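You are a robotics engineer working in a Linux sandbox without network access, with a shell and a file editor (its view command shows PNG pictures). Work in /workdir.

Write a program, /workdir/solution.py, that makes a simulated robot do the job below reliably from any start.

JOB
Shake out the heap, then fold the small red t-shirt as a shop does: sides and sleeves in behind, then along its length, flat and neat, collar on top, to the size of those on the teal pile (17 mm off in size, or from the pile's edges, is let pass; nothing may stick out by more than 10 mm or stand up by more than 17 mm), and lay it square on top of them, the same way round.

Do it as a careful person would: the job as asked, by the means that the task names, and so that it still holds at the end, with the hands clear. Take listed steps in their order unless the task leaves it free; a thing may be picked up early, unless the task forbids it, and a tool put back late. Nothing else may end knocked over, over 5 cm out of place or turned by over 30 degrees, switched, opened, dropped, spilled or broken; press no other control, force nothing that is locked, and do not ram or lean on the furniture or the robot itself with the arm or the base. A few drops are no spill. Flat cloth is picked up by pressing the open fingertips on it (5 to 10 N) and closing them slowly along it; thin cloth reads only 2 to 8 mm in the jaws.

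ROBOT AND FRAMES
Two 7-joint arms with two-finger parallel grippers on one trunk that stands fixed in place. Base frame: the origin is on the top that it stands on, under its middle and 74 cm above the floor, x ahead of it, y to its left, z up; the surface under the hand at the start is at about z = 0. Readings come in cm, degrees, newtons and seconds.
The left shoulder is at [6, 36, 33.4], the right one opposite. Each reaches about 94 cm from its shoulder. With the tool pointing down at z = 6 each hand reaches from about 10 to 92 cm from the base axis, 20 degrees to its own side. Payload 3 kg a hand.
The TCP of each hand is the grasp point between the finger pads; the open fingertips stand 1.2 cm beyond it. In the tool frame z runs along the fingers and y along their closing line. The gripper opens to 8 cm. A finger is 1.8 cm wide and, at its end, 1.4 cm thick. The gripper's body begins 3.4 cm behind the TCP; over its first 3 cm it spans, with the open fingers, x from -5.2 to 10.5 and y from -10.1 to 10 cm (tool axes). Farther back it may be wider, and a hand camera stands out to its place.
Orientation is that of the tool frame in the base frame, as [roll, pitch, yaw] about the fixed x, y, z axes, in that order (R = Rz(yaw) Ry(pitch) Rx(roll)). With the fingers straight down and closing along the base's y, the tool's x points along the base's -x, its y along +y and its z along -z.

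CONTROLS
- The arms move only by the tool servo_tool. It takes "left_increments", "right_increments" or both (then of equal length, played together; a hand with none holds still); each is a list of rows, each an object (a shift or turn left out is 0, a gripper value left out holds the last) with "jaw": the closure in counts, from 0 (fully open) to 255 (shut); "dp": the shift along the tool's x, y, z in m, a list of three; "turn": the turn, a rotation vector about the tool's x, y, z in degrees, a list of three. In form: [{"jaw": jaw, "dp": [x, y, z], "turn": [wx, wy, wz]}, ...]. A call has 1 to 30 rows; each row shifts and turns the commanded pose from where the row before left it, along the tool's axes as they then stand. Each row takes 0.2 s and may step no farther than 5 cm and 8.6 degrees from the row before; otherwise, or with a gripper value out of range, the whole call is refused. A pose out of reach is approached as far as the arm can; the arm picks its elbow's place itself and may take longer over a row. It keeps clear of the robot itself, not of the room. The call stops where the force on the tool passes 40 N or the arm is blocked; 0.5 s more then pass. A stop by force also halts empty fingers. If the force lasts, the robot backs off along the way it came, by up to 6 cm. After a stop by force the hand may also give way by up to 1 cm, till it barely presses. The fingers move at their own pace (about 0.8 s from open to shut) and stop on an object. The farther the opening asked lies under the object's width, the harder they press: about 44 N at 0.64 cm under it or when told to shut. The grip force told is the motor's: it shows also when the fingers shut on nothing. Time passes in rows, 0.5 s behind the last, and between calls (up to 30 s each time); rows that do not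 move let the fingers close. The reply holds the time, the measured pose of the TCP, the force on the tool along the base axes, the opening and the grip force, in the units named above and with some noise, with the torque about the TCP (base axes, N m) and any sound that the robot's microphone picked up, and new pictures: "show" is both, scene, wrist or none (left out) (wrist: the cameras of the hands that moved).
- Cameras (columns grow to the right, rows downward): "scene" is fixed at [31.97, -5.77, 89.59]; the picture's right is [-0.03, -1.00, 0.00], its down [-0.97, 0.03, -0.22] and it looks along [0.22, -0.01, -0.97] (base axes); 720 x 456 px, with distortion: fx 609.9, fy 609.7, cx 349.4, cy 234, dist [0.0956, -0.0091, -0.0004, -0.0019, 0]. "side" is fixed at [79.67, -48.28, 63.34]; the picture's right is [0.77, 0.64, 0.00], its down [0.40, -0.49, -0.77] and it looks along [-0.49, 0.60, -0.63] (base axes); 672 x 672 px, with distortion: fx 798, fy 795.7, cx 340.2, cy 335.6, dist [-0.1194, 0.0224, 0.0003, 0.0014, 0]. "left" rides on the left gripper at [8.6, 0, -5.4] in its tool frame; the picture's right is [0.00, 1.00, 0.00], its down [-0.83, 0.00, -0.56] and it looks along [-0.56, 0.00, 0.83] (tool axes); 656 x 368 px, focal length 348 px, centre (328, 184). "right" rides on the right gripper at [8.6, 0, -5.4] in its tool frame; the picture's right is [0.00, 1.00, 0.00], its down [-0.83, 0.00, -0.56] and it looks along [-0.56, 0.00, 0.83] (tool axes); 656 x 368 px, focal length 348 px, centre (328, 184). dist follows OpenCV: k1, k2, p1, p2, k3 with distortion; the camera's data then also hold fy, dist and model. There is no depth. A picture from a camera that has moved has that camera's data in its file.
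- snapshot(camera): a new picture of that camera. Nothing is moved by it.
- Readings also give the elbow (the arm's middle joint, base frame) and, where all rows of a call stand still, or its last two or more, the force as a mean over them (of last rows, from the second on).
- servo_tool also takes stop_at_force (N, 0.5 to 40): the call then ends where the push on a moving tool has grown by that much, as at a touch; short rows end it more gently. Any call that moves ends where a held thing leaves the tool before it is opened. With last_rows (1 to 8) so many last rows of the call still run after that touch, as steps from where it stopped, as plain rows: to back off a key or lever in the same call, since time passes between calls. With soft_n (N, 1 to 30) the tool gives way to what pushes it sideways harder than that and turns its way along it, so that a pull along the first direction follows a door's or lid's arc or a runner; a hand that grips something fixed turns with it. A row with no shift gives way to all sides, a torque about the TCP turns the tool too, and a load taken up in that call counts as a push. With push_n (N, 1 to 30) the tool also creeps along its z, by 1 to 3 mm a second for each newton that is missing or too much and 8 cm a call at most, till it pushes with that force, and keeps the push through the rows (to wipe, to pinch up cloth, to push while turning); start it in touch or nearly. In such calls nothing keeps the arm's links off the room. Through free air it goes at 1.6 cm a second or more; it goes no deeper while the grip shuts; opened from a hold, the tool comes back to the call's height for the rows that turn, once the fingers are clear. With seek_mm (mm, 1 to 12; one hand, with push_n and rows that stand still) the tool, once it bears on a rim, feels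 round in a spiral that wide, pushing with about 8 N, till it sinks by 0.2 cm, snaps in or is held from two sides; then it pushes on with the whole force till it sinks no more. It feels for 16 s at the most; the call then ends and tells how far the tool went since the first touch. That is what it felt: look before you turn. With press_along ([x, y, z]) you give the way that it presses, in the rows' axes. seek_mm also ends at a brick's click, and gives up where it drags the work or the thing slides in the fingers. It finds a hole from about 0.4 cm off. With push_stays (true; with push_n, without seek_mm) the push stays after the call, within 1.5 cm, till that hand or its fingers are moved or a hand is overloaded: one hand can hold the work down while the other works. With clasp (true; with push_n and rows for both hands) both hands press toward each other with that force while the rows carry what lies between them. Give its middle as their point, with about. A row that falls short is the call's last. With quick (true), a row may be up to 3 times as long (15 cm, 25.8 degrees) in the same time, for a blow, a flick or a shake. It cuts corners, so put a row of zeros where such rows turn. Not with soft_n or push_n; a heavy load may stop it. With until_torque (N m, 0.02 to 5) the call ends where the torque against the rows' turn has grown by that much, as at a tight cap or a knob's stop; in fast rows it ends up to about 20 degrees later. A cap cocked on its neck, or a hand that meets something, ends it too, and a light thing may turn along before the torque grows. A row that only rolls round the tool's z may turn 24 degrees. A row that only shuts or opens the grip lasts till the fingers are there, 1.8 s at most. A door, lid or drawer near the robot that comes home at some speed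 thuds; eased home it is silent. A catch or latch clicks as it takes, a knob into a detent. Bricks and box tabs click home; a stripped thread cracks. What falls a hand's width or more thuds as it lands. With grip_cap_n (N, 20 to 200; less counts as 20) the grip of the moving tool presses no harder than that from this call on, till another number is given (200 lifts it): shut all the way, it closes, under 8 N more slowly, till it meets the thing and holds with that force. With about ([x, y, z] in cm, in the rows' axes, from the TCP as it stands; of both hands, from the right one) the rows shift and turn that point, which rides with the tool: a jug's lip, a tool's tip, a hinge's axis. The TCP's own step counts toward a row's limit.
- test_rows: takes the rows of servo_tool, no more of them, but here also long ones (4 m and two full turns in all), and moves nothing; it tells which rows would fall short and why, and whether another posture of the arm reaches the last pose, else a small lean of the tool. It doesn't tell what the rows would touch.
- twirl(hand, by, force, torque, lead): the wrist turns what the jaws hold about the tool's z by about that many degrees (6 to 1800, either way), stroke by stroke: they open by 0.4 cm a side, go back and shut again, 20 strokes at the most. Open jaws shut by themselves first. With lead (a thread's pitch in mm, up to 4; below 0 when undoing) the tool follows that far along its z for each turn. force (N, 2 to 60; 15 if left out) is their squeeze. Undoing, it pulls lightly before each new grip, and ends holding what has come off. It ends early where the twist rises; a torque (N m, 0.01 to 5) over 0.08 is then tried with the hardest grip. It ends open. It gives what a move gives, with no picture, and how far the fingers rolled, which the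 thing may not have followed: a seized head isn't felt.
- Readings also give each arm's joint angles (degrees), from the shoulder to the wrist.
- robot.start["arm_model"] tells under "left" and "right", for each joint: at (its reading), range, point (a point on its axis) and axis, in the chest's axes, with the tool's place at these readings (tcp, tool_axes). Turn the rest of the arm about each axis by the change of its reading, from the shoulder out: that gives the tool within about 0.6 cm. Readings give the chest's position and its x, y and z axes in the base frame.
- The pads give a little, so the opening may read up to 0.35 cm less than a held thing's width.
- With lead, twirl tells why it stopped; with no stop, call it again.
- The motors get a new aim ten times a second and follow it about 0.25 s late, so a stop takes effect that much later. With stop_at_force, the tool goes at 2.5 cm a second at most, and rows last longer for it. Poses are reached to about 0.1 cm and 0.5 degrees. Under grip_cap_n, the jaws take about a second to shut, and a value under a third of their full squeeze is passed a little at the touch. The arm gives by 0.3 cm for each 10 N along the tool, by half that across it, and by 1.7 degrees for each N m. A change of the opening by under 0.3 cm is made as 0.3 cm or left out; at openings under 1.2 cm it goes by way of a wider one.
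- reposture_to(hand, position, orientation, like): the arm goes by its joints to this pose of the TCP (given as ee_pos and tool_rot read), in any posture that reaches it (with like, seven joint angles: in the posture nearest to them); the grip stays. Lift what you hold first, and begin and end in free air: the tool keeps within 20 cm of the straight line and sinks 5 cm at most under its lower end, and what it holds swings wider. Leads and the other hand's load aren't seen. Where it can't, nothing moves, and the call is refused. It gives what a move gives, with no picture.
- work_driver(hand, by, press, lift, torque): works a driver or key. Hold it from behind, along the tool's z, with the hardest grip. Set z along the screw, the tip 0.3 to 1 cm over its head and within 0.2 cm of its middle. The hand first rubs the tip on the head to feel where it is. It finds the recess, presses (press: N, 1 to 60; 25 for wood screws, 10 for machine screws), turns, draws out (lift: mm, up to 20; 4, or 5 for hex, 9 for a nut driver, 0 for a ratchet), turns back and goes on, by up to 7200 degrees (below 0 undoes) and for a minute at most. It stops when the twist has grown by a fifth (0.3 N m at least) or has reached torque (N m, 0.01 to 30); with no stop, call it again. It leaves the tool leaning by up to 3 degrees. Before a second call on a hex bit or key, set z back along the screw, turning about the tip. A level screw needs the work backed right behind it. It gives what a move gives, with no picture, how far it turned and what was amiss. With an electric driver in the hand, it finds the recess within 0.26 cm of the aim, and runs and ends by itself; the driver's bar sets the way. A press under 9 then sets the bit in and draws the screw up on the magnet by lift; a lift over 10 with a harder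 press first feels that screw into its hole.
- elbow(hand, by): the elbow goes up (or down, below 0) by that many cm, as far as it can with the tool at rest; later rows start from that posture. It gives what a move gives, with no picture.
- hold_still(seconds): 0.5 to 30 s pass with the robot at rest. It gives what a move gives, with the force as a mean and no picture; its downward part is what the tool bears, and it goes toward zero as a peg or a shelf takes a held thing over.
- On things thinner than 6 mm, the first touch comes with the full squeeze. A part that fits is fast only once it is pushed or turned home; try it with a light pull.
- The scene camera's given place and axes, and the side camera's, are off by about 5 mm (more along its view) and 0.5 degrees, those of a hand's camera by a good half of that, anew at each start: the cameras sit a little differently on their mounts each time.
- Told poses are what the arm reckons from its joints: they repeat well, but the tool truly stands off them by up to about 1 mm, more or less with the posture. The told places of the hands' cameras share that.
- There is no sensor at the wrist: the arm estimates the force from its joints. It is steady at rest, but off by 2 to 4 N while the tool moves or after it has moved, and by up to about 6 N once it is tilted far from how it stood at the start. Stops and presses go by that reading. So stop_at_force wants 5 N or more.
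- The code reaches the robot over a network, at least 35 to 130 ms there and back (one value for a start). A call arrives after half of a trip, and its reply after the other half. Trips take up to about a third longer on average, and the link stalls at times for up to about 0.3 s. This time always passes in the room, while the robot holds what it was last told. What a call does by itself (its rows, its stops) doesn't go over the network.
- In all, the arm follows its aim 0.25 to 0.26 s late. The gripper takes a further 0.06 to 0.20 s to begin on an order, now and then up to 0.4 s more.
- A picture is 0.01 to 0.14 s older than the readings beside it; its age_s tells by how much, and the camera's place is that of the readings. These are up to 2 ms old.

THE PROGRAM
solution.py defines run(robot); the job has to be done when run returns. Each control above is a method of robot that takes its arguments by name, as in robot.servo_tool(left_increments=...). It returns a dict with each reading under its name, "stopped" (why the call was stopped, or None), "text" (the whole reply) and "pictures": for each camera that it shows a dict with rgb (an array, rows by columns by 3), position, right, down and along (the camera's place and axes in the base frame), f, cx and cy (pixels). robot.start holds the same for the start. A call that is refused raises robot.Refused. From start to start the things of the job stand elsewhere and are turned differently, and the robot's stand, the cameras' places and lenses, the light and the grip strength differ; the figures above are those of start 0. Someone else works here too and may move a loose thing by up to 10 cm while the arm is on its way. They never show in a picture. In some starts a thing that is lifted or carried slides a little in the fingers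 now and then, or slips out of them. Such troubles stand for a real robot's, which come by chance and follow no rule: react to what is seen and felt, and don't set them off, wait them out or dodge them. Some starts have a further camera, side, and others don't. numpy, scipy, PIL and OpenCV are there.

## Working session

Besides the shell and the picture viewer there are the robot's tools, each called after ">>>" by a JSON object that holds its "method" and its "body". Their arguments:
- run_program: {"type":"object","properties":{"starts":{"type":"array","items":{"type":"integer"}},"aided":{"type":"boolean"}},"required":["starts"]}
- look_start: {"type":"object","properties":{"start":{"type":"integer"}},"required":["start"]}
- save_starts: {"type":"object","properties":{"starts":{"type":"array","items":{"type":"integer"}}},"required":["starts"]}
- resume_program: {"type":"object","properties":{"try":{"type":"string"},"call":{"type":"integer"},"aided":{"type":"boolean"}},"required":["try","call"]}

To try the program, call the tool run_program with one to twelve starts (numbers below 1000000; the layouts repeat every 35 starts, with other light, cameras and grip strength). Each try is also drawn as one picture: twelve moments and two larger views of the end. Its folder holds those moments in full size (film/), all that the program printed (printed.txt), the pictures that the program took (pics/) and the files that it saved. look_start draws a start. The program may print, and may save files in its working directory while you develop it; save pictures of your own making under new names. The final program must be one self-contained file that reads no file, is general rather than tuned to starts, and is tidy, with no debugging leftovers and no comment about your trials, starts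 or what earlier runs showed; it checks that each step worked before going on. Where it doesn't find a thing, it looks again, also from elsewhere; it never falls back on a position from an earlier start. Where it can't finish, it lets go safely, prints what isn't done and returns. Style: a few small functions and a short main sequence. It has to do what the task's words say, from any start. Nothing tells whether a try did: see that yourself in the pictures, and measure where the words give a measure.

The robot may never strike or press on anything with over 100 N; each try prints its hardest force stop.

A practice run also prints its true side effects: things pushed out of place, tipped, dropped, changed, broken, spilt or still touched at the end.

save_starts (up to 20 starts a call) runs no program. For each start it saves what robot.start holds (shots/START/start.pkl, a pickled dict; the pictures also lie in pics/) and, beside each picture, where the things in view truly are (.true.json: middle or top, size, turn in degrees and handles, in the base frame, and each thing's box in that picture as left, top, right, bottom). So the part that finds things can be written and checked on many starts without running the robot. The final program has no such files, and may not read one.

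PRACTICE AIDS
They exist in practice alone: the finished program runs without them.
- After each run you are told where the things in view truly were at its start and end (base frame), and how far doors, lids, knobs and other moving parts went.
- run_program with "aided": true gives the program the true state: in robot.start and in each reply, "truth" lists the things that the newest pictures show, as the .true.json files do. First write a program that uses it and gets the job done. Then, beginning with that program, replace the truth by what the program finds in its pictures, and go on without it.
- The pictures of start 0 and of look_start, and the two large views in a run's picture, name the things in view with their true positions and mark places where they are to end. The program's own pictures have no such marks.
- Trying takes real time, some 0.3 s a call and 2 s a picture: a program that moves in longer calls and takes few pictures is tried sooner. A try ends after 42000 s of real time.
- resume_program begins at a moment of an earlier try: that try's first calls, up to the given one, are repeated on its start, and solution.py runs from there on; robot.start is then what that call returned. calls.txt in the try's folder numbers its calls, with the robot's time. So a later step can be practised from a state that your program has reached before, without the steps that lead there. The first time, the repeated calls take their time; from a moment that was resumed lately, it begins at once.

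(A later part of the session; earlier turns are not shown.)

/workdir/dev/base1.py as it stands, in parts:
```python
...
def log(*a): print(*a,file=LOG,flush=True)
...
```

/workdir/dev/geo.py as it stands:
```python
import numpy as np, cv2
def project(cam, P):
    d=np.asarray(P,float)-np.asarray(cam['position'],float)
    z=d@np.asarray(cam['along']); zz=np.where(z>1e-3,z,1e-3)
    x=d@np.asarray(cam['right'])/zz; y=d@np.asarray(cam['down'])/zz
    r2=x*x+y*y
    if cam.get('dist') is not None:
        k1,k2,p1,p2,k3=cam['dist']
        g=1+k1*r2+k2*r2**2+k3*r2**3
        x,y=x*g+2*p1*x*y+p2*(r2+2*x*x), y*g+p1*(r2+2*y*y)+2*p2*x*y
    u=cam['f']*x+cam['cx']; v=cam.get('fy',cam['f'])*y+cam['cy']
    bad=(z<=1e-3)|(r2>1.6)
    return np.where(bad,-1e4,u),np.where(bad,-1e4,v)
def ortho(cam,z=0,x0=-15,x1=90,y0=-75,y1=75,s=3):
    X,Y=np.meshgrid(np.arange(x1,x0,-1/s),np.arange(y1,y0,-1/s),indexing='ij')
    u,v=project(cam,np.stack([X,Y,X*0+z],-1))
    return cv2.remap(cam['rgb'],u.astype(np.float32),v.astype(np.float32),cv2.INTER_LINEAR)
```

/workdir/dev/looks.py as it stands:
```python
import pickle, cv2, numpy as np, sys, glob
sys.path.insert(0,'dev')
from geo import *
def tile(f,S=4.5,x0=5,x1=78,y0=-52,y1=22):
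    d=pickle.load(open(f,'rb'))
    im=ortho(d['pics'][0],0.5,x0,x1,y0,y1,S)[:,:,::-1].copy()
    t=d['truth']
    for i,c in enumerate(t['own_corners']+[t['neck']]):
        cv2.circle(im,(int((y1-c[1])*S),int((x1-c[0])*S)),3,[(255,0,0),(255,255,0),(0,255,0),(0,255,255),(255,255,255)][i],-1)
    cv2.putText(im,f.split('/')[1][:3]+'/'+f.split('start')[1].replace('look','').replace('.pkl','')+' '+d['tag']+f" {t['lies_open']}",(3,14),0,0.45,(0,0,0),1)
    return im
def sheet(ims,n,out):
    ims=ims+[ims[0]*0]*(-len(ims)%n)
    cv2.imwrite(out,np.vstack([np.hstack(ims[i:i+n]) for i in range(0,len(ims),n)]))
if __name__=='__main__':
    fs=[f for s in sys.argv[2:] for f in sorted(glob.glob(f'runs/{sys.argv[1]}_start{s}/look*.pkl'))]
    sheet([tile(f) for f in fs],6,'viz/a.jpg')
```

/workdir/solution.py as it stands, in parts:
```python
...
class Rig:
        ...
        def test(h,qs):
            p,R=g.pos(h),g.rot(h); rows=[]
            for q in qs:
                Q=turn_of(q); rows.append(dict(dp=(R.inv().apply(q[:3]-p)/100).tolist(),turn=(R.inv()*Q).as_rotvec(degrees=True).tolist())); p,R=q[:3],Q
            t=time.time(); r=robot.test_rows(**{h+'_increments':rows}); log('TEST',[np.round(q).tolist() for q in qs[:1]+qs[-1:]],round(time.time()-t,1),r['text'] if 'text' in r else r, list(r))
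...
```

```bash
cd /workdir; grep TEST -A1 runs/007_start0/log.txt | cut -c1-600; grep -E "^right_(joint|elbow|ee)|short|reach" runs/007_start0/log.txt | grep -v TEST | cut -c1-300 | tail -20; grep -h "^#" runs/007_start*/log.txt | grep -v "None" | cut -c1-300
```

```text
TEST [[35.0, -14.0, 2.0, 90.0, 0.0], [17.0, -28.0, 2.0, 90.0, 0.0]] 0.5 right hand would fall short: row 10, 11, 12 (row 10: the arm would meet the robot's body; short by 0.4 cm and 0.0 degrees; no clear posture reaches the last pose from here) ['stopped', 'text', 'right hand would fall short', 'truth', 'pictures']
TEST [[35.0, -14.0, 12.0, 90.0, 0.0], [17.0, -28.0, 12.0, 90.0, 0.0]] 0.2 right hand would fall short: row 7, 8, 9, 10, 11, 12 (row 7: joint 4 at its end (1 is at the shoulder); short by 1.9 cm and 0.0 degrees; no clear posture reaches the last pose from here) ['stopped', 'text', 'right hand would fall short', 'truth', 'pictures']
TEST [[35.0, -14.0, 25.0, 90.0, 0.0], [17.0, -28.0, 25.0, 90.0, 0.0]] 0.2 right hand would fall short: row 9, 10, 11, 12 (row 9: joint 2, 4 at its end (1 is at the shoulder); short by 1.7 cm and 0.0 degrees; no clear posture reaches the last pose from here; it does with the tool turned by [-21.0, 21.0, 0.0] degrees about the base axes) ['stopped', 'text', 'right hand would fall short', 'truth', 'pictures']
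TEST [[35.0, -14.0, 45.0, 90.0, 0.0], [17.0, -28.0, 45.0, 90.0, 0.0]] 0.1 every row is in reach ['stopped', 'text', 'every row is in reach', 'truth', 'pictures']
TEST [[52.0, 25.0, 27.0, 53.0, 0.0], [64.0, 41.0, 27.0, 53.0, 0.0]] 0.3 right hand would fall short: row 3, 4, 5, 6, 7, 8, 9, 10, 11 (row 3: the arm is stretched; short by 0.7 cm and 0.0 degrees; no clear posture reaches the last pose from here) ['stopped', 'text', 'right hand would fall short', 'truth', 'pictures']
TEST [[52.0, 25.0, 27.0, 53.0, 20.0], [64.0, 41.0, 27.0, 53.0, 20.0]] 0.3 right hand would fall short: row 7, 8, 9, 10, 11 (row 7: the arm is stretched; short by 1.4 cm and 0.0 degrees; no clear posture reaches the last pose from here) ['stopped', 'text', 'right hand would fall short', 'truth', 'pictures']
TEST [[52.0, 25.0, 27.0, 53.0, 40.0], [64.0, 41.0, 27.0, 53.0, 40.0]] 0.3 right hand would fall short: row 10, 11 (row 10: the arm is stretched; short by 2.2 cm and 0.0 degrees; no clear posture reaches the last pose from here) ['stopped', 'text', 'right hand would fall short', 'truth', 'pictures']
TEST [[52.0, 25.0, 27.0, 53.0, 60.0], [64.0, 41.0, 27.0, 53.0, 60.0]] 0.3 right hand would fall short: row 11 (row 11: the arm is stretched; short by 1.9 cm and 0.0 degrees; no clear posture reaches the last pose from here) ['stopped', 'text', 'right hand would fall short', 'truth', 'pictures']
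TEST [[30.0, 0.0, 2.0, 90.0, 0.0], [4.0, 0.0, 2.0, 90.0, 0.0]] 0.3 right hand would fall short: row 10, 11, 12, 13, 14 (row 10: the arm would meet the robot's body; short by 1.6 cm and 0.0 degrees; no clear posture reaches the last pose from here) ['stopped', 'text', 'right hand would fall short', 'truth', 'pictures']
TEST [[38.0, 10.0, 42.0, 90.0, 0.0], [38.0, 43.0, 42.0, 90.0, 0.0]] 0.3 right hand would fall short: row 9, 10, 11, 12 (row 9: the arm is stretched; short by 2.7 cm and 0.0 degrees; no clear posture reaches the last pose from here) ['stopped', 'text', 'right hand would fall short', 'truth', 'pictures']
#19 real 1 clk 20.4 l [38.07, 47.89, 41.97, -59.9, -0.1] F[1.8, 1.5, 0.7] g7.99 r [30.03, -18.02, 8.0, 89.9, 0.0] F[0.1, -0.2, 1.3] g7.99 None []
right_ee_pos: [30.03, -18.02, 8.0]
right_joint angles: [37.7, -2.3, -1.1, 173.2, -1.0, 8.9, -52.4]
right_elbow: [11.58, -31.9, 65.29]
right_ee_pos: [26.78, -20.39, 8.08]
right_joint angles: [-26.3, -25.9, 87.3, 173.2, 74.4, 27.4, -102.3]
right_elbow: [-2.39, -22.59, 62.0]
right_ee_pos: [25.99, -21.04, 7.94]
right_joint angles: [-23.9, -54.2, 94.7, 173.6, 89.6, 54.3, -105.7]
right_elbow: [-14.48, -17.9, 51.3]
right hand out of reach, approached as far as the arm can: row 1 (row 1: joint 4 at its end (1 is at the shoulder); short by 2.9 cm and 0.0 degrees)
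right_ee_pos: [25.99, -21.04, 7.94]
right_joint angles: [-23.9, -54.2, 94.7, 173.6, 89.6, 54.2, -105.7]
right_elbow: [-14.48, -17.9, 51.3]
right hand out of reach, approached as far as the arm can: row 1 (row 1: joint 4 at its end (1 is at the shoulder); short by 3.4 cm and 1.0 degrees)
right_ee_pos: [44.8, -14.99, 19.95]
right_joint angles: [-56.6, -54.7, 83.4, 142.0, 62.2, 66.7, -105.0]
right_elbow: [-1.0, -10.38, 52.4]
```

```bash
cd /workdir; cat > dev/t1.py <<'E'
import pickle, cv2, numpy as np, sys
sys.path.insert(0,'dev')
from geo import *
from looks import sheet
ims=[]
for s in [0,13,16,19]:
    d=pickle.load(open(f'runs/007_start{s}/survey.pkl','rb'))
    for v in d['views'][:6]:
        v=dict(v); v['rgb']=v['rgb'].copy(); v['rgb'][272:]=0
        ims.append(ortho(v,0,-10,100,-75,75,2.2)[:,:,::-1])
sheet(ims,6,'viz/a.jpg')
ims=[]
for s in [0,13,16,19,27,1]:
    d=pickle.load(open(f'runs/007_start{s}/survey.pkl','rb'))
    ims.append(d['views'][6]['rgb'][:,:,::-1])
sheet(ims,3,'viz/b.jpg')
a,b=cv2.imread('viz/a.jpg'),cv2.imread('viz/b.jpg')
cv2.imwrite('viz/a.jpg',np.vstack([a[:,:1968],b]))
E
python3 dev/t1.py
```

```text
(no output)
```

View /workdir/viz/a.jpg

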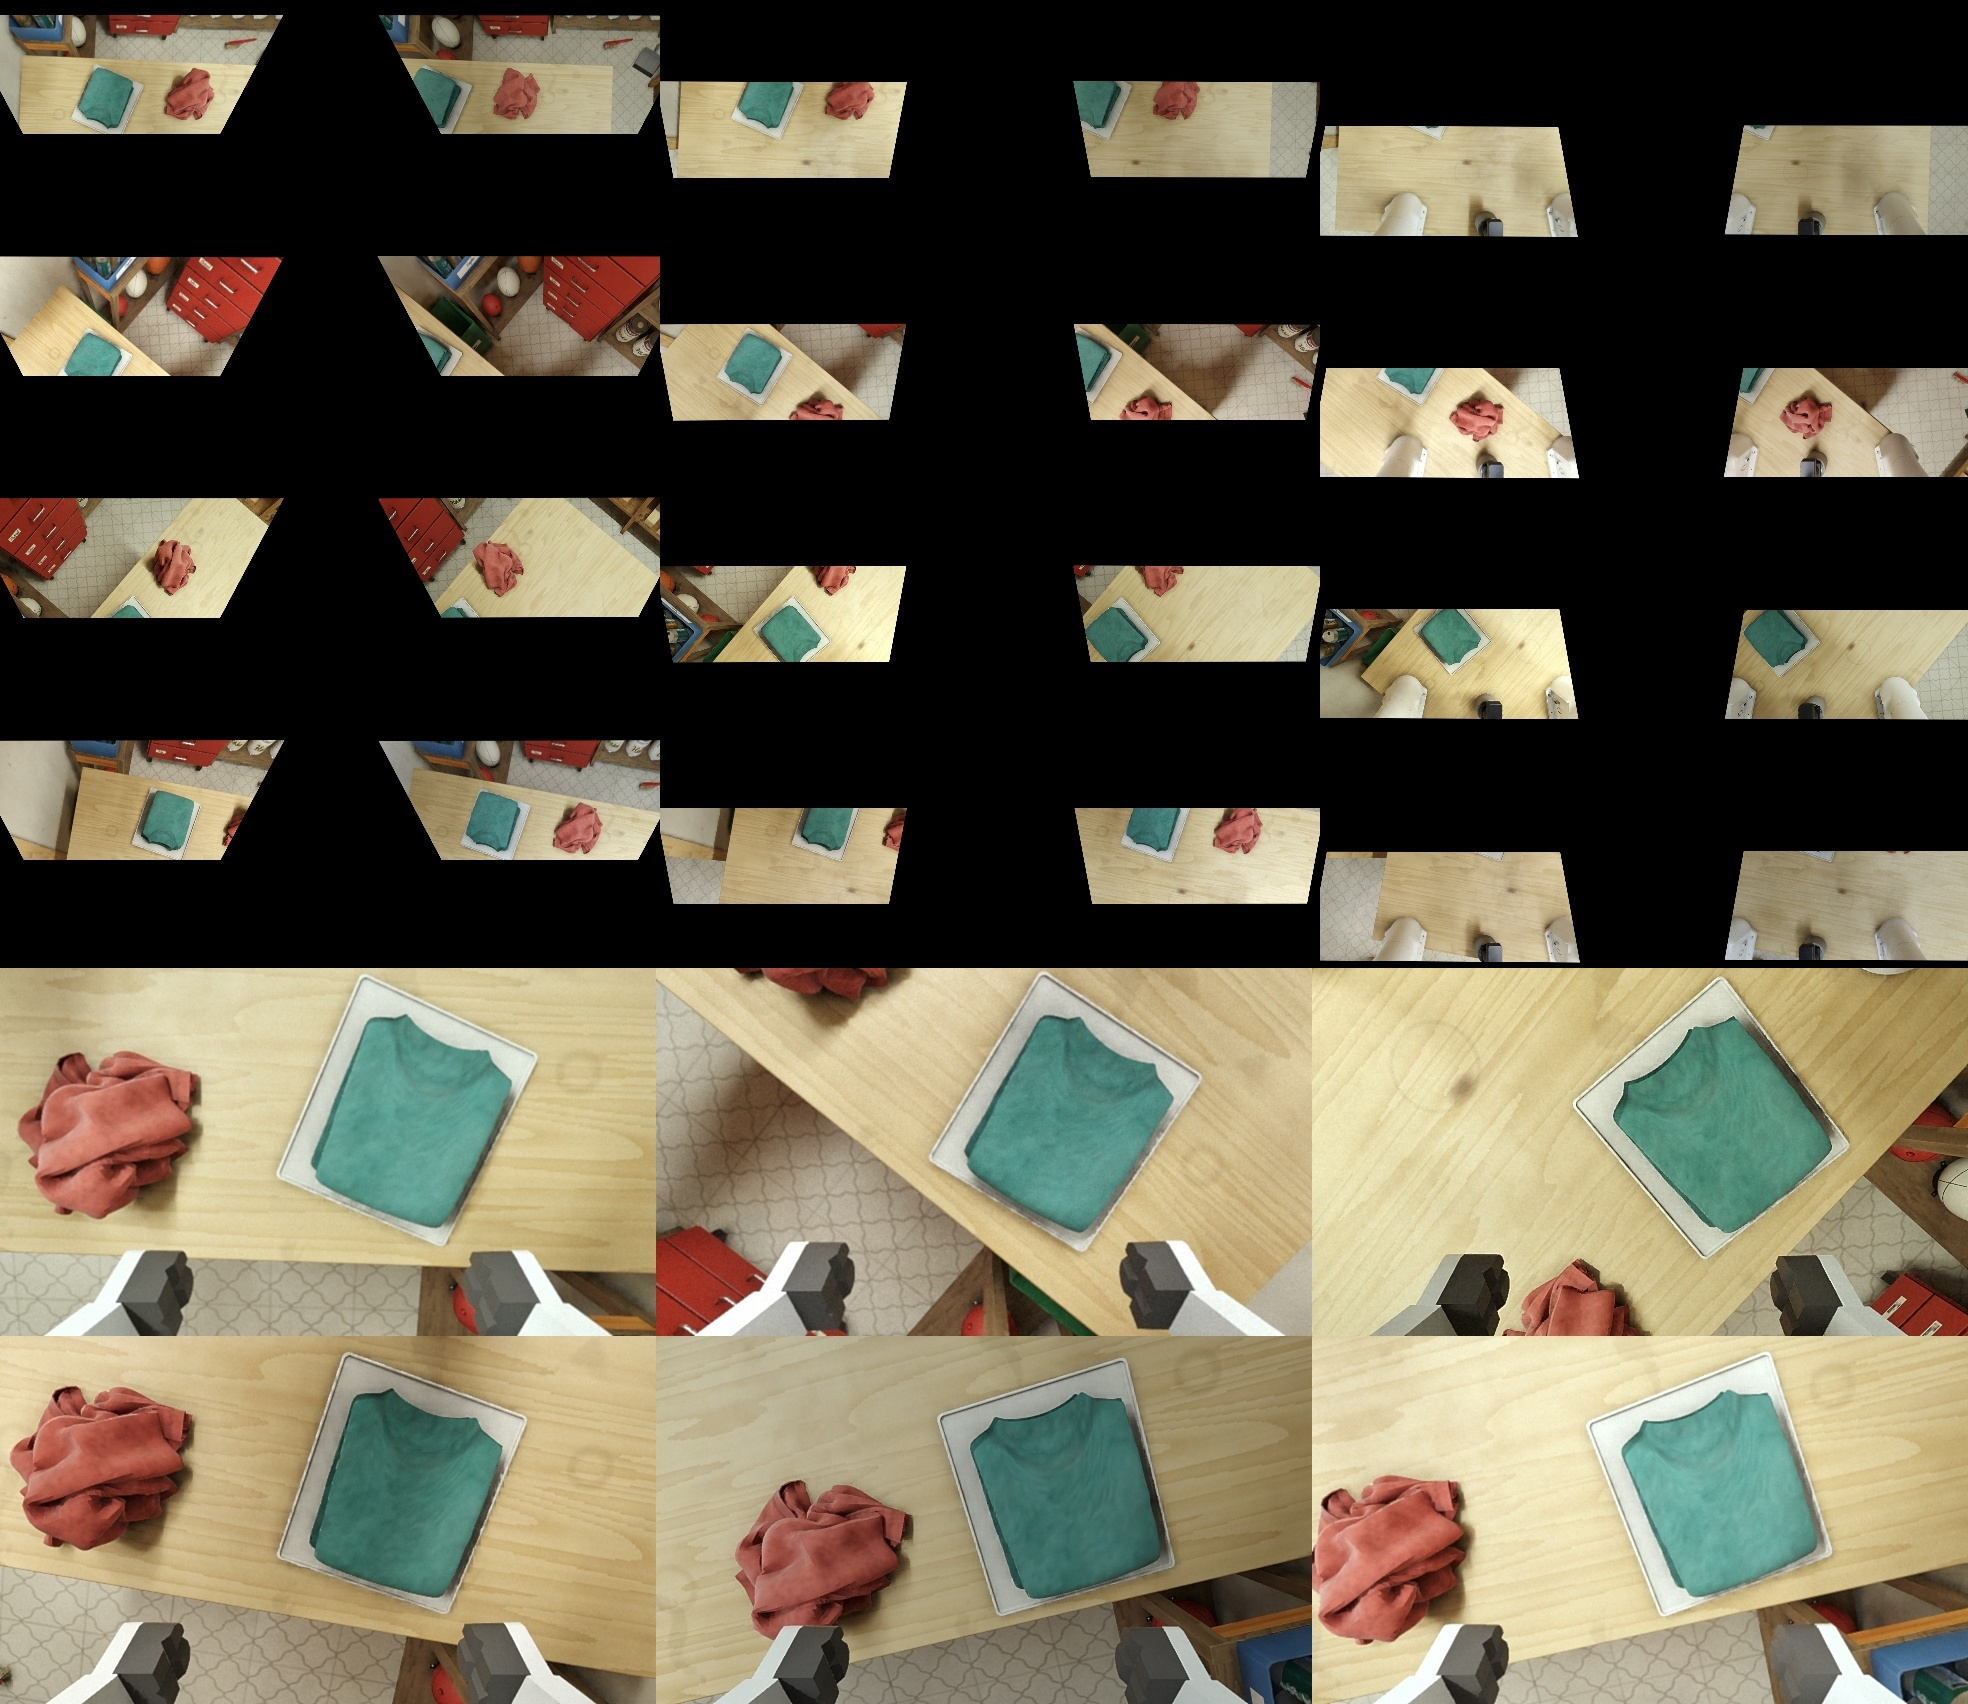

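```bash
cd /workdir; mkdir -p src; cat > src/a_head.py <<'E'
"""Shake out a red t-shirt, fold it as a shop does and lay it on the teal pile.

Lengths are in cm and angles in degrees, in the robot's base frame. The shirt's own
coordinates are u (across, from the middle) and v (from the hem toward the collar).
"""
from collections import namedtuple

import cv2
import numpy as np
from scipy.optimize import minimize
from scipy.spatial.transform import Rotation

HANDS = ("left", "right")
SIDE = {"left": 1, "right": -1}


class Trouble(Exception):
    """A step did not come out as it should."""


# ---------------------------------------------------------------- plane geometry

def norm(v):
    return np.linalg.norm(v, axis=-1)


def unit(v):
    v = np.asarray(v, float)
    return v / np.maximum(norm(v), 1e-9)[..., None]


def heading(v):
    return np.degrees(np.arctan2(v[..., 1], v[..., 0]))


def direction(angle):
    return np.stack([np.cos(np.radians(angle)), np.sin(np.radians(angle))], -1)


def wrap(angle, middle=0, period=360):
    return (angle - middle + period / 2) % period - period / 2 + middle


class Frame(namedtuple("Frame", "origin angle")):
    """Coordinates on the table: v runs along `angle` and u to the left of it."""

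    def at(self, uv):
        uv = np.asarray(uv, float)
        return self.origin + uv[..., :1] * direction(self.angle + 90) + uv[..., 1:] * direction(self.angle)

    def local(self, xy):
        return (xy - self.origin) @ direction(np.array([self.angle + 90, self.angle])).T


def trace(corners, step=1.0):
    """Evenly spaced points along a polyline."""
    corners = np.asarray(corners, float)
    run = np.r_[0, np.cumsum(norm(np.diff(corners, axis=0)))]
    at = np.linspace(0, run[-1], max(int(round(run[-1] / step)), 1) + 1)
    return np.stack([np.interp(at, run, column) for column in corners.T], -1)

E
cat > src/b_maps.py <<'E'

# ---------------------------------------------------------------- pictures as maps of the table

CELL = 0.2
MAP_ORIGIN = np.array([-6.0, -76.0])
MAP_XY = MAP_ORIGIN + CELL * np.stack(np.mgrid[:530, :760], -1)
FINGER_ROW = 272  # below this row a hand camera sees its own fingers


def sample(picture, xy, z):
    """Colours that a hand camera saw at the points xy of height z, and whether it saw them."""
    ray = np.concatenate([xy, np.full(xy.shape[:-1] + (1,), z)], -1) - picture["position"]
    depth = np.maximum(ray @ picture["along"], 1e-3)
    column = picture["f"] * (ray @ picture["right"]) / depth + picture["cx"]
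    row = picture["f"] * (ray @ picture["down"]) / depth + picture["cy"]
    seen = (column > 1) & (column < picture["rgb"].shape[1] - 2) & (row > 1) & (row < FINGER_ROW)
    colours = cv2.remap(picture["rgb"].astype(np.float32), column.astype(np.float32), row.astype(np.float32),
                        cv2.INTER_LINEAR, borderMode=cv2.BORDER_REPLICATE)
    return colours + 4, seen


def lookup(layer, xy):
    """A map's values at the points xy."""
    index = np.clip(np.rint((xy - MAP_ORIGIN) / CELL).astype(int), 0, np.array(layer.shape) - 1)
    return layer[index[..., 0], index[..., 1]]


def opened(mask, size):
    disc = cv2.getStructuringElement(cv2.MORPH_ELLIPSE, (int(size / CELL) | 1,) * 2)
    return cv2.morphologyEx(mask.astype(np.uint8), cv2.MORPH_OPEN, disc) > 0


def depth_in(mask):
    """Distance from a mask's edge: positive inside, negative outside."""
    inside, outside = (cv2.distanceTransform(np.pad(m, 1, constant_values=rim).astype(np.uint8), cv2.DIST_L2, 5)
                       for m, rim in ((mask, False), (~mask, True)))
    return CELL * np.where(mask, inside[1:-1, 1:-1] - 0.5, 0.5 - outside[1:-1, 1:-1])


def largest(mask, convex=False):
    """The largest patch of a mask, with its holes filled."""
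    contours, _ = cv2.findContours(mask.astype(np.uint8), cv2.RETR_EXTERNAL, cv2.CHAIN_APPROX_NONE)
    patch = np.zeros(mask.shape, np.uint8)
    if contours:
        contour = max(contours, key=cv2.contourArea)
        cv2.fillPoly(patch, [cv2.convexHull(contour) if convex else contour], 1)
    return patch > 0


def agreed(pictures, test, z, xy=MAP_XY):
    """Where the test holds at height z in every picture that shows the place."""
    passed, shown = np.ones(xy.shape[:2], bool), np.zeros(xy.shape[:2], bool)
    for picture in pictures:
        colours, seen = sample(picture, xy, z)
        if seen.any():
            passed &= test(colours, seen) | ~seen
            shown |= seen
    return passed & shown


def tints(colours):
    """Log ratios red to green and green to blue, which shadows hardly change."""
    return np.log(colours[..., 0] / colours[..., 1]), np.log(colours[..., 1] / colours[..., 2])


def is_red(colours, seen):
    redness, yellowness = tints(colours)
    score = redness - 0.7 * yellowness
    cloth = seen & (score > 0.3)
    return score > (0.45 * np.median(score[cloth]) if cloth.any() else 0.3)


def is_teal(colours, seen):
    redness, yellowness = tints(colours)
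    return (redness < -0.25) & (np.abs(yellowness) < 0.35)


def find_table(pictures):
    """The table's top, as the convex patch that looks like the wood before the robot."""
    ahead = norm(MAP_XY - (22, 0)) < 24
    tops = []
    for own in pictures.values():
        views = [sample(picture, MAP_XY, 0) for picture in own]
        near = np.concatenate([c[seen & ahead & ~is_red(c, seen) & ~is_teal(c, seen)] for c, seen in views])
        wood_red, wood_yellow = np.median(tints(near), axis=1)
        for colours, seen in views:
            colours = cv2.GaussianBlur(colours, (0, 0), 2)
            redness, yellowness = tints(colours)
            woody = (np.abs(redness - wood_red) < 0.13) & (np.abs(yellowness - wood_yellow) < 0.45 * wood_yellow)
            bright = colours[..., 1] > 0.5 * np.median(near[:, 1])
            tops.append(seen * np.where(woody & bright, 1, -1))
    return largest(opened(np.sum(tops, axis=0) > 0, 4), convex=True)


Pile = namedtuple("Pile", "frame width length top")  # frame: at its middle, v toward the collar


def rectangle(points):
    """Frame, width and length of the tightest rectangle round the points."""
    middle, (length, width), angle = cv2.minAreaRect(points.astype(np.float32))
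    if width > length:
        length, width, angle = width, length, angle + 90
    return Frame(np.array(middle), angle), width, length


def pile_top(pictures, near):
    """Height of the teal pile: the level at which the pictures of its face agree best."""
    xy = near + CELL * np.stack(np.mgrid[-100:100, -100:100], -1)
    levels = np.arange(0, 12, 0.2)
    areas = np.array([agreed(pictures, is_teal, z, xy).sum() for z in levels]) * CELL ** 2
    return levels, areas

E
cat > dev/t2.py <<'E'
import pickle, cv2, numpy as np, sys
sys.path.insert(0,'dev')
from geo import ortho
from looks import sheet
exec(open('src/a_head.py').read()+open('src/b_maps.py').read())
ims=[]
for s in [0,1,3,5,10,13,16,18,19,27,34]:
    d=pickle.load(open(f'runs/007_start{s}/survey.pkl','rb'))
    V=d['views'][:6]
    T=find_table({'left':V[0::2],'right':V[1::2]})
    acc=np.zeros(MAP_XY.shape[:2]+(3,)); n=np.zeros(MAP_XY.shape[:2])+1e-6
    for v in V:
        c,seen=sample(v,MAP_XY,0); acc+=c*seen[...,None]; n+=seen
    im=np.clip(acc/n[...,None],0,255).astype(np.uint8)[:,:,::-1].copy()
    R=largest(opened(agreed(V,is_red,0.3)&(depth_in(T)>-3),0.6)); G=largest(opened(agreed(V,is_teal,3)&T,1))
    for m,c in ((T,(255,0,0)),(R,(0,255,255)),(G,(255,0,255))):
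        cv2.drawContours(im,cv2.findContours(m.astype(np.uint8),0,1)[0],-1,c,2)
    ims.append(cv2.resize(im[::-1,::-1],None,fx=0.6,fy=0.6,interpolation=cv2.INTER_AREA))
    np.save(f'dev/table{s}.npy',T)
    print(s,cv2.minAreaRect(MAP_XY[T].astype(np.float32))[1], np.round(pile_top(d['views'][6:8],MAP_XY[G].mean(0))[1][10:40:2]))
sheet(ims,4,'viz/a.jpg')
E
python3 dev/t2.py
```

```text
0 (128.39999389648438, 78.4000015258789) [389. 385. 382. 377. 371. 362. 352. 342. 330. 319. 308. 297. 286. 275.
 265.]
1 (80.49758911132812, 121.13448333740234) [386. 383. 379. 374. 366. 357. 345. 334. 322. 312. 300. 289. 279. 268.
 258.]
3 (114.4000015258789, 83.5999984741211) [385. 381. 377. 372. 365. 357. 348. 337. 326. 314. 303. 293. 283. 272.
 262.]
5 (120.52052307128906, 80.46150970458984) [383. 379. 374. 366. 357. 346. 335. 324. 312. 302. 291. 281. 271. 261.
 251.]
10 (100.58976745605469, 102.65592956542969) [388. 384. 379. 373. 366. 356. 345. 333. 321. 310. 299. 288. 278. 267.
 257.]
13 (63.59999084472656, 108.19998931884766) [388. 384. 379. 375. 369. 359. 348. 336. 325. 313. 302. 291. 280. 269.
 259.]
16 (104.08612060546875, 102.6718978881836) [388. 385. 380. 373. 367. 357. 345. 333. 322. 311. 299. 288. 278. 267.
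 257.]
18 (80.913818359375, 112.83684539794922) [391. 388. 384. 379. 373. 365. 355. 343. 332. 320. 309. 298. 287. 276.
 266.]
19 (121.16204071044922, 80.48973846435547) [388. 384. 380. 376. 370. 363. 354. 344. 333. 322. 311. 300. 290. 279.
 269.]
27 (115.80000305175781, 80.19999694824219) [391. 388. 383. 378. 370. 361. 351. 340. 329. 317. 307. 296. 285. 275.
 265.]
34 (116.19998931884766, 77.39998626708984) [387. 383. 378. 372. 364. 355. 345. 333. 322. 311. 300. 289. 279. 268.
 258.]
```

View /workdir/viz/a.jpg

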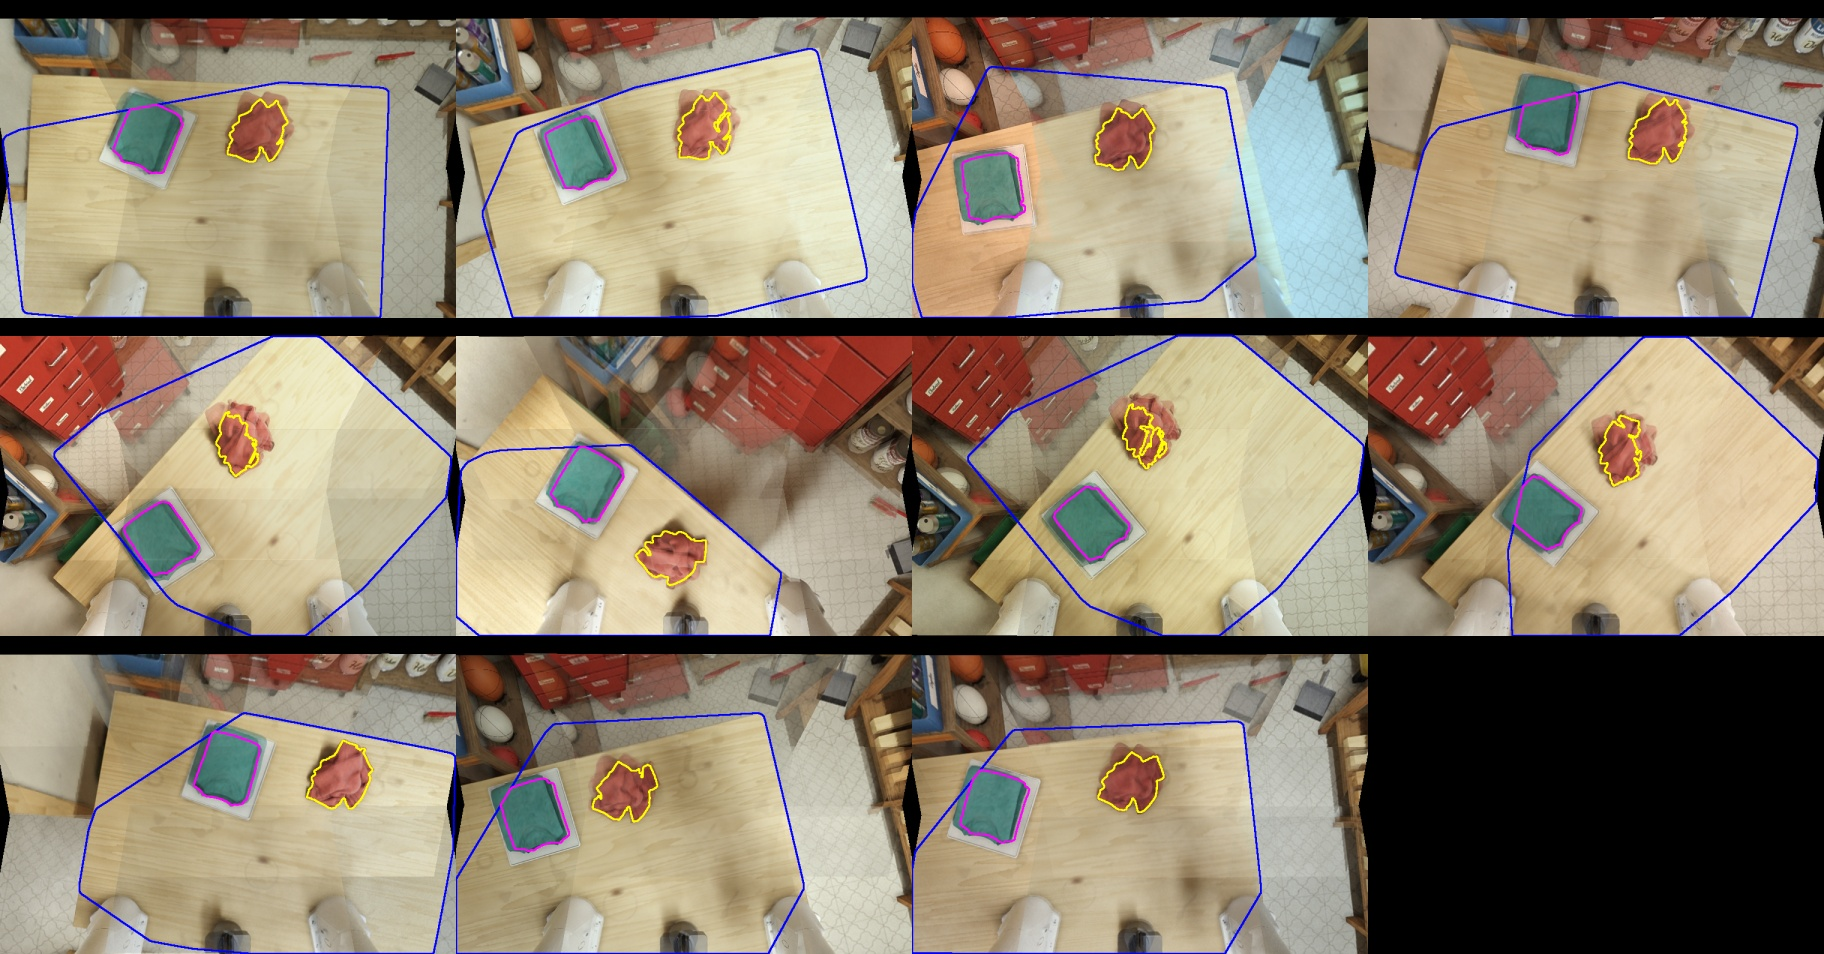

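```bash
cd /workdir; python3 - <<'E'
s=open('src/b_maps.py').read()
s=s[:s.index('def agreed(')]+'''def tints(colours):
    """Log ratios red to green and green to blue, which shadows hardly change."""
    return np.log(colours[..., 0] / colours[..., 1]), np.log(colours[..., 1] / colours[..., 2])


def balanced(picture, table):
    """The picture with its colours scaled so that the table's wood in it is neutral."""
    colours, seen = sample(picture, MAP_XY[::3, ::3], 0)
    wood = colours[seen & table[::3, ::3]]
    if len(wood) < 50:
        wood = colours[seen]
    redness, yellowness = tints(wood)
    wood = wood[np.abs(redness - 0.13) < 0.27]
    if len(wood) == 0:
        raise Trouble("the table is not in view")
    wood = wood[tints(wood)[1] >= np.percentile(tints(wood)[1], 30)]
    return dict(picture, rgb=(picture["rgb"] + 4.0) / np.median(wood, axis=0) - 0.0)


def is_red(colours):
    redness, yellowness = tints(colours)
    return redness - 0.5 * yellowness > 0.35


def is_teal(colours):
    return tints(colours)[0] < -0.42


def agreed(pictures, test, z, xy=MAP_XY):
    """Where the test holds at height z in every picture that shows the place."""
    passed, shown = np.ones(xy.shape[:2], bool), np.zeros(xy.shape[:2], bool)
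    for picture in pictures:
        colours, seen = sample(picture, xy, z)
        passed &= test(colours) | ~seen
        shown |= seen
    return passed & shown


def best_span(places, weights):
    """The interval of places, to the nearest half cm, whose weights have the greatest sum."""
    sums = np.r_[0, np.cumsum(np.bincount(np.rint(2 * (places - places.min())).astype(int), weights))]
    end = np.argmax(sums - np.minimum.accumulate(sums))
    return places.min() - 0.25 + np.array([np.argmin(sums[:end + 1]), end]) / 2


def best_rectangle(votes):
    """Mask of the rectangle that gathers the most votes."""
    xy, weights = MAP_XY[::4, ::4].reshape(-1, 2), votes[::4, ::4].ravel()
    found = []
    for angle in np.arange(0.5, 90):
        frame = Frame(np.zeros(2), angle)
        uv, spans = frame.local(xy), np.zeros((2, 2))
        within = weights > -np.inf
        for axis in (0, 1) * 3:
            spans[axis] = best_span(uv[:, axis], np.where(within, weights, 0) + 0.5 * (not spans.any()))
            within = (uv[:, axis] > spans[axis, 0]) & (uv[:, axis] < spans[axis, 1])
        found.append((weights[((uv > spans[:, 0]) & (uv < spans[:, 1])).all(1)].sum(), frame, spans))
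    _, frame, spans = max(found, key=lambda entry: entry[0])
    uv = frame.local(MAP_XY)
    return ((uv > spans[:, 0]) & (uv < spans[:, 1])).all(-1)


def find_table(pictures):
    """The table's top, from pictures that run from near the robot outward."""
    votes, shown = np.zeros(MAP_XY.shape[:2]), np.zeros(MAP_XY.shape[:2])
    for picture in pictures:
        colours, seen = sample(balanced(picture, (votes > 0) | (norm(MAP_XY - (18, 0)) < 12)), MAP_XY, 0)
        colours = cv2.blur(colours, (5, 5))
        redness, yellowness = tints(colours)
        woody = (np.abs(redness) < 0.12) & (np.abs(yellowness - 0.03) < 0.17) & (colours[..., 1] > 0.5)
        votes += seen * np.where(woody, 1, -1)
        shown += seen
    return best_rectangle(np.where(shown > 0, votes / np.maximum(shown, 1), -0.05))

'''
s=s.replace("return colours + 4, seen","return colours + 1e-3, seen").replace(" - 0.0)",")")
open('src/b_maps.py','w').write(s)
E
cat > dev/t2.py <<'E'
import pickle, cv2, numpy as np, sys, time
sys.path.insert(0,'dev')
from looks import sheet
exec(open('src/a_head.py').read()+open('src/b_maps.py').read())
ims=[]
for s in [0,1,3,5,10,13,16,18,19,27,34]:
    d=pickle.load(open(f'runs/007_start{s}/survey.pkl','rb'))
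    V=d['views'][:6][::-1]
    t=time.time(); T=find_table(V); t=time.time()-t
    V=[balanced(v,T) for v in V]
    acc=np.zeros(MAP_XY.shape[:2]+(3,)); n=np.zeros(MAP_XY.shape[:2])+1e-6
    for v in V:
        c,seen=sample(v,MAP_XY,0); acc+=c*seen[...,None]*[200,175,120]; n+=seen
    im=np.clip(acc/n[...,None],0,255).astype(np.uint8)[:,:,::-1].copy()
    R=largest(opened(agreed(V,is_red,0.3)&(depth_in(T)>-3),0.6)); G=largest(opened(agreed(V,is_teal,3)&T,1))
    for m,c in ((T,(255,0,0)),(R,(0,255,255)),(G,(255,0,255))):
        cv2.drawContours(im,cv2.findContours(m.astype(np.uint8),0,1)[0],-1,c,2)
    ims.append(cv2.resize(im[::-1,::-1],None,fx=0.5,fy=0.5,interpolation=cv2.INTER_AREA))
    np.save(f'dev/table{s}.npy',T)
    print(s,round(t,1),end='; ')
sheet(ims,4,'viz/a.jpg')
E
python3 dev/t2.py
```

```text
0 0.4; 1 0.4; 3 0.4; 5 0.4; 10 0.5; 13 0.4; 16 0.4; 18 0.5; 19 0.7; 27 0.4; 34 0.4; 
```

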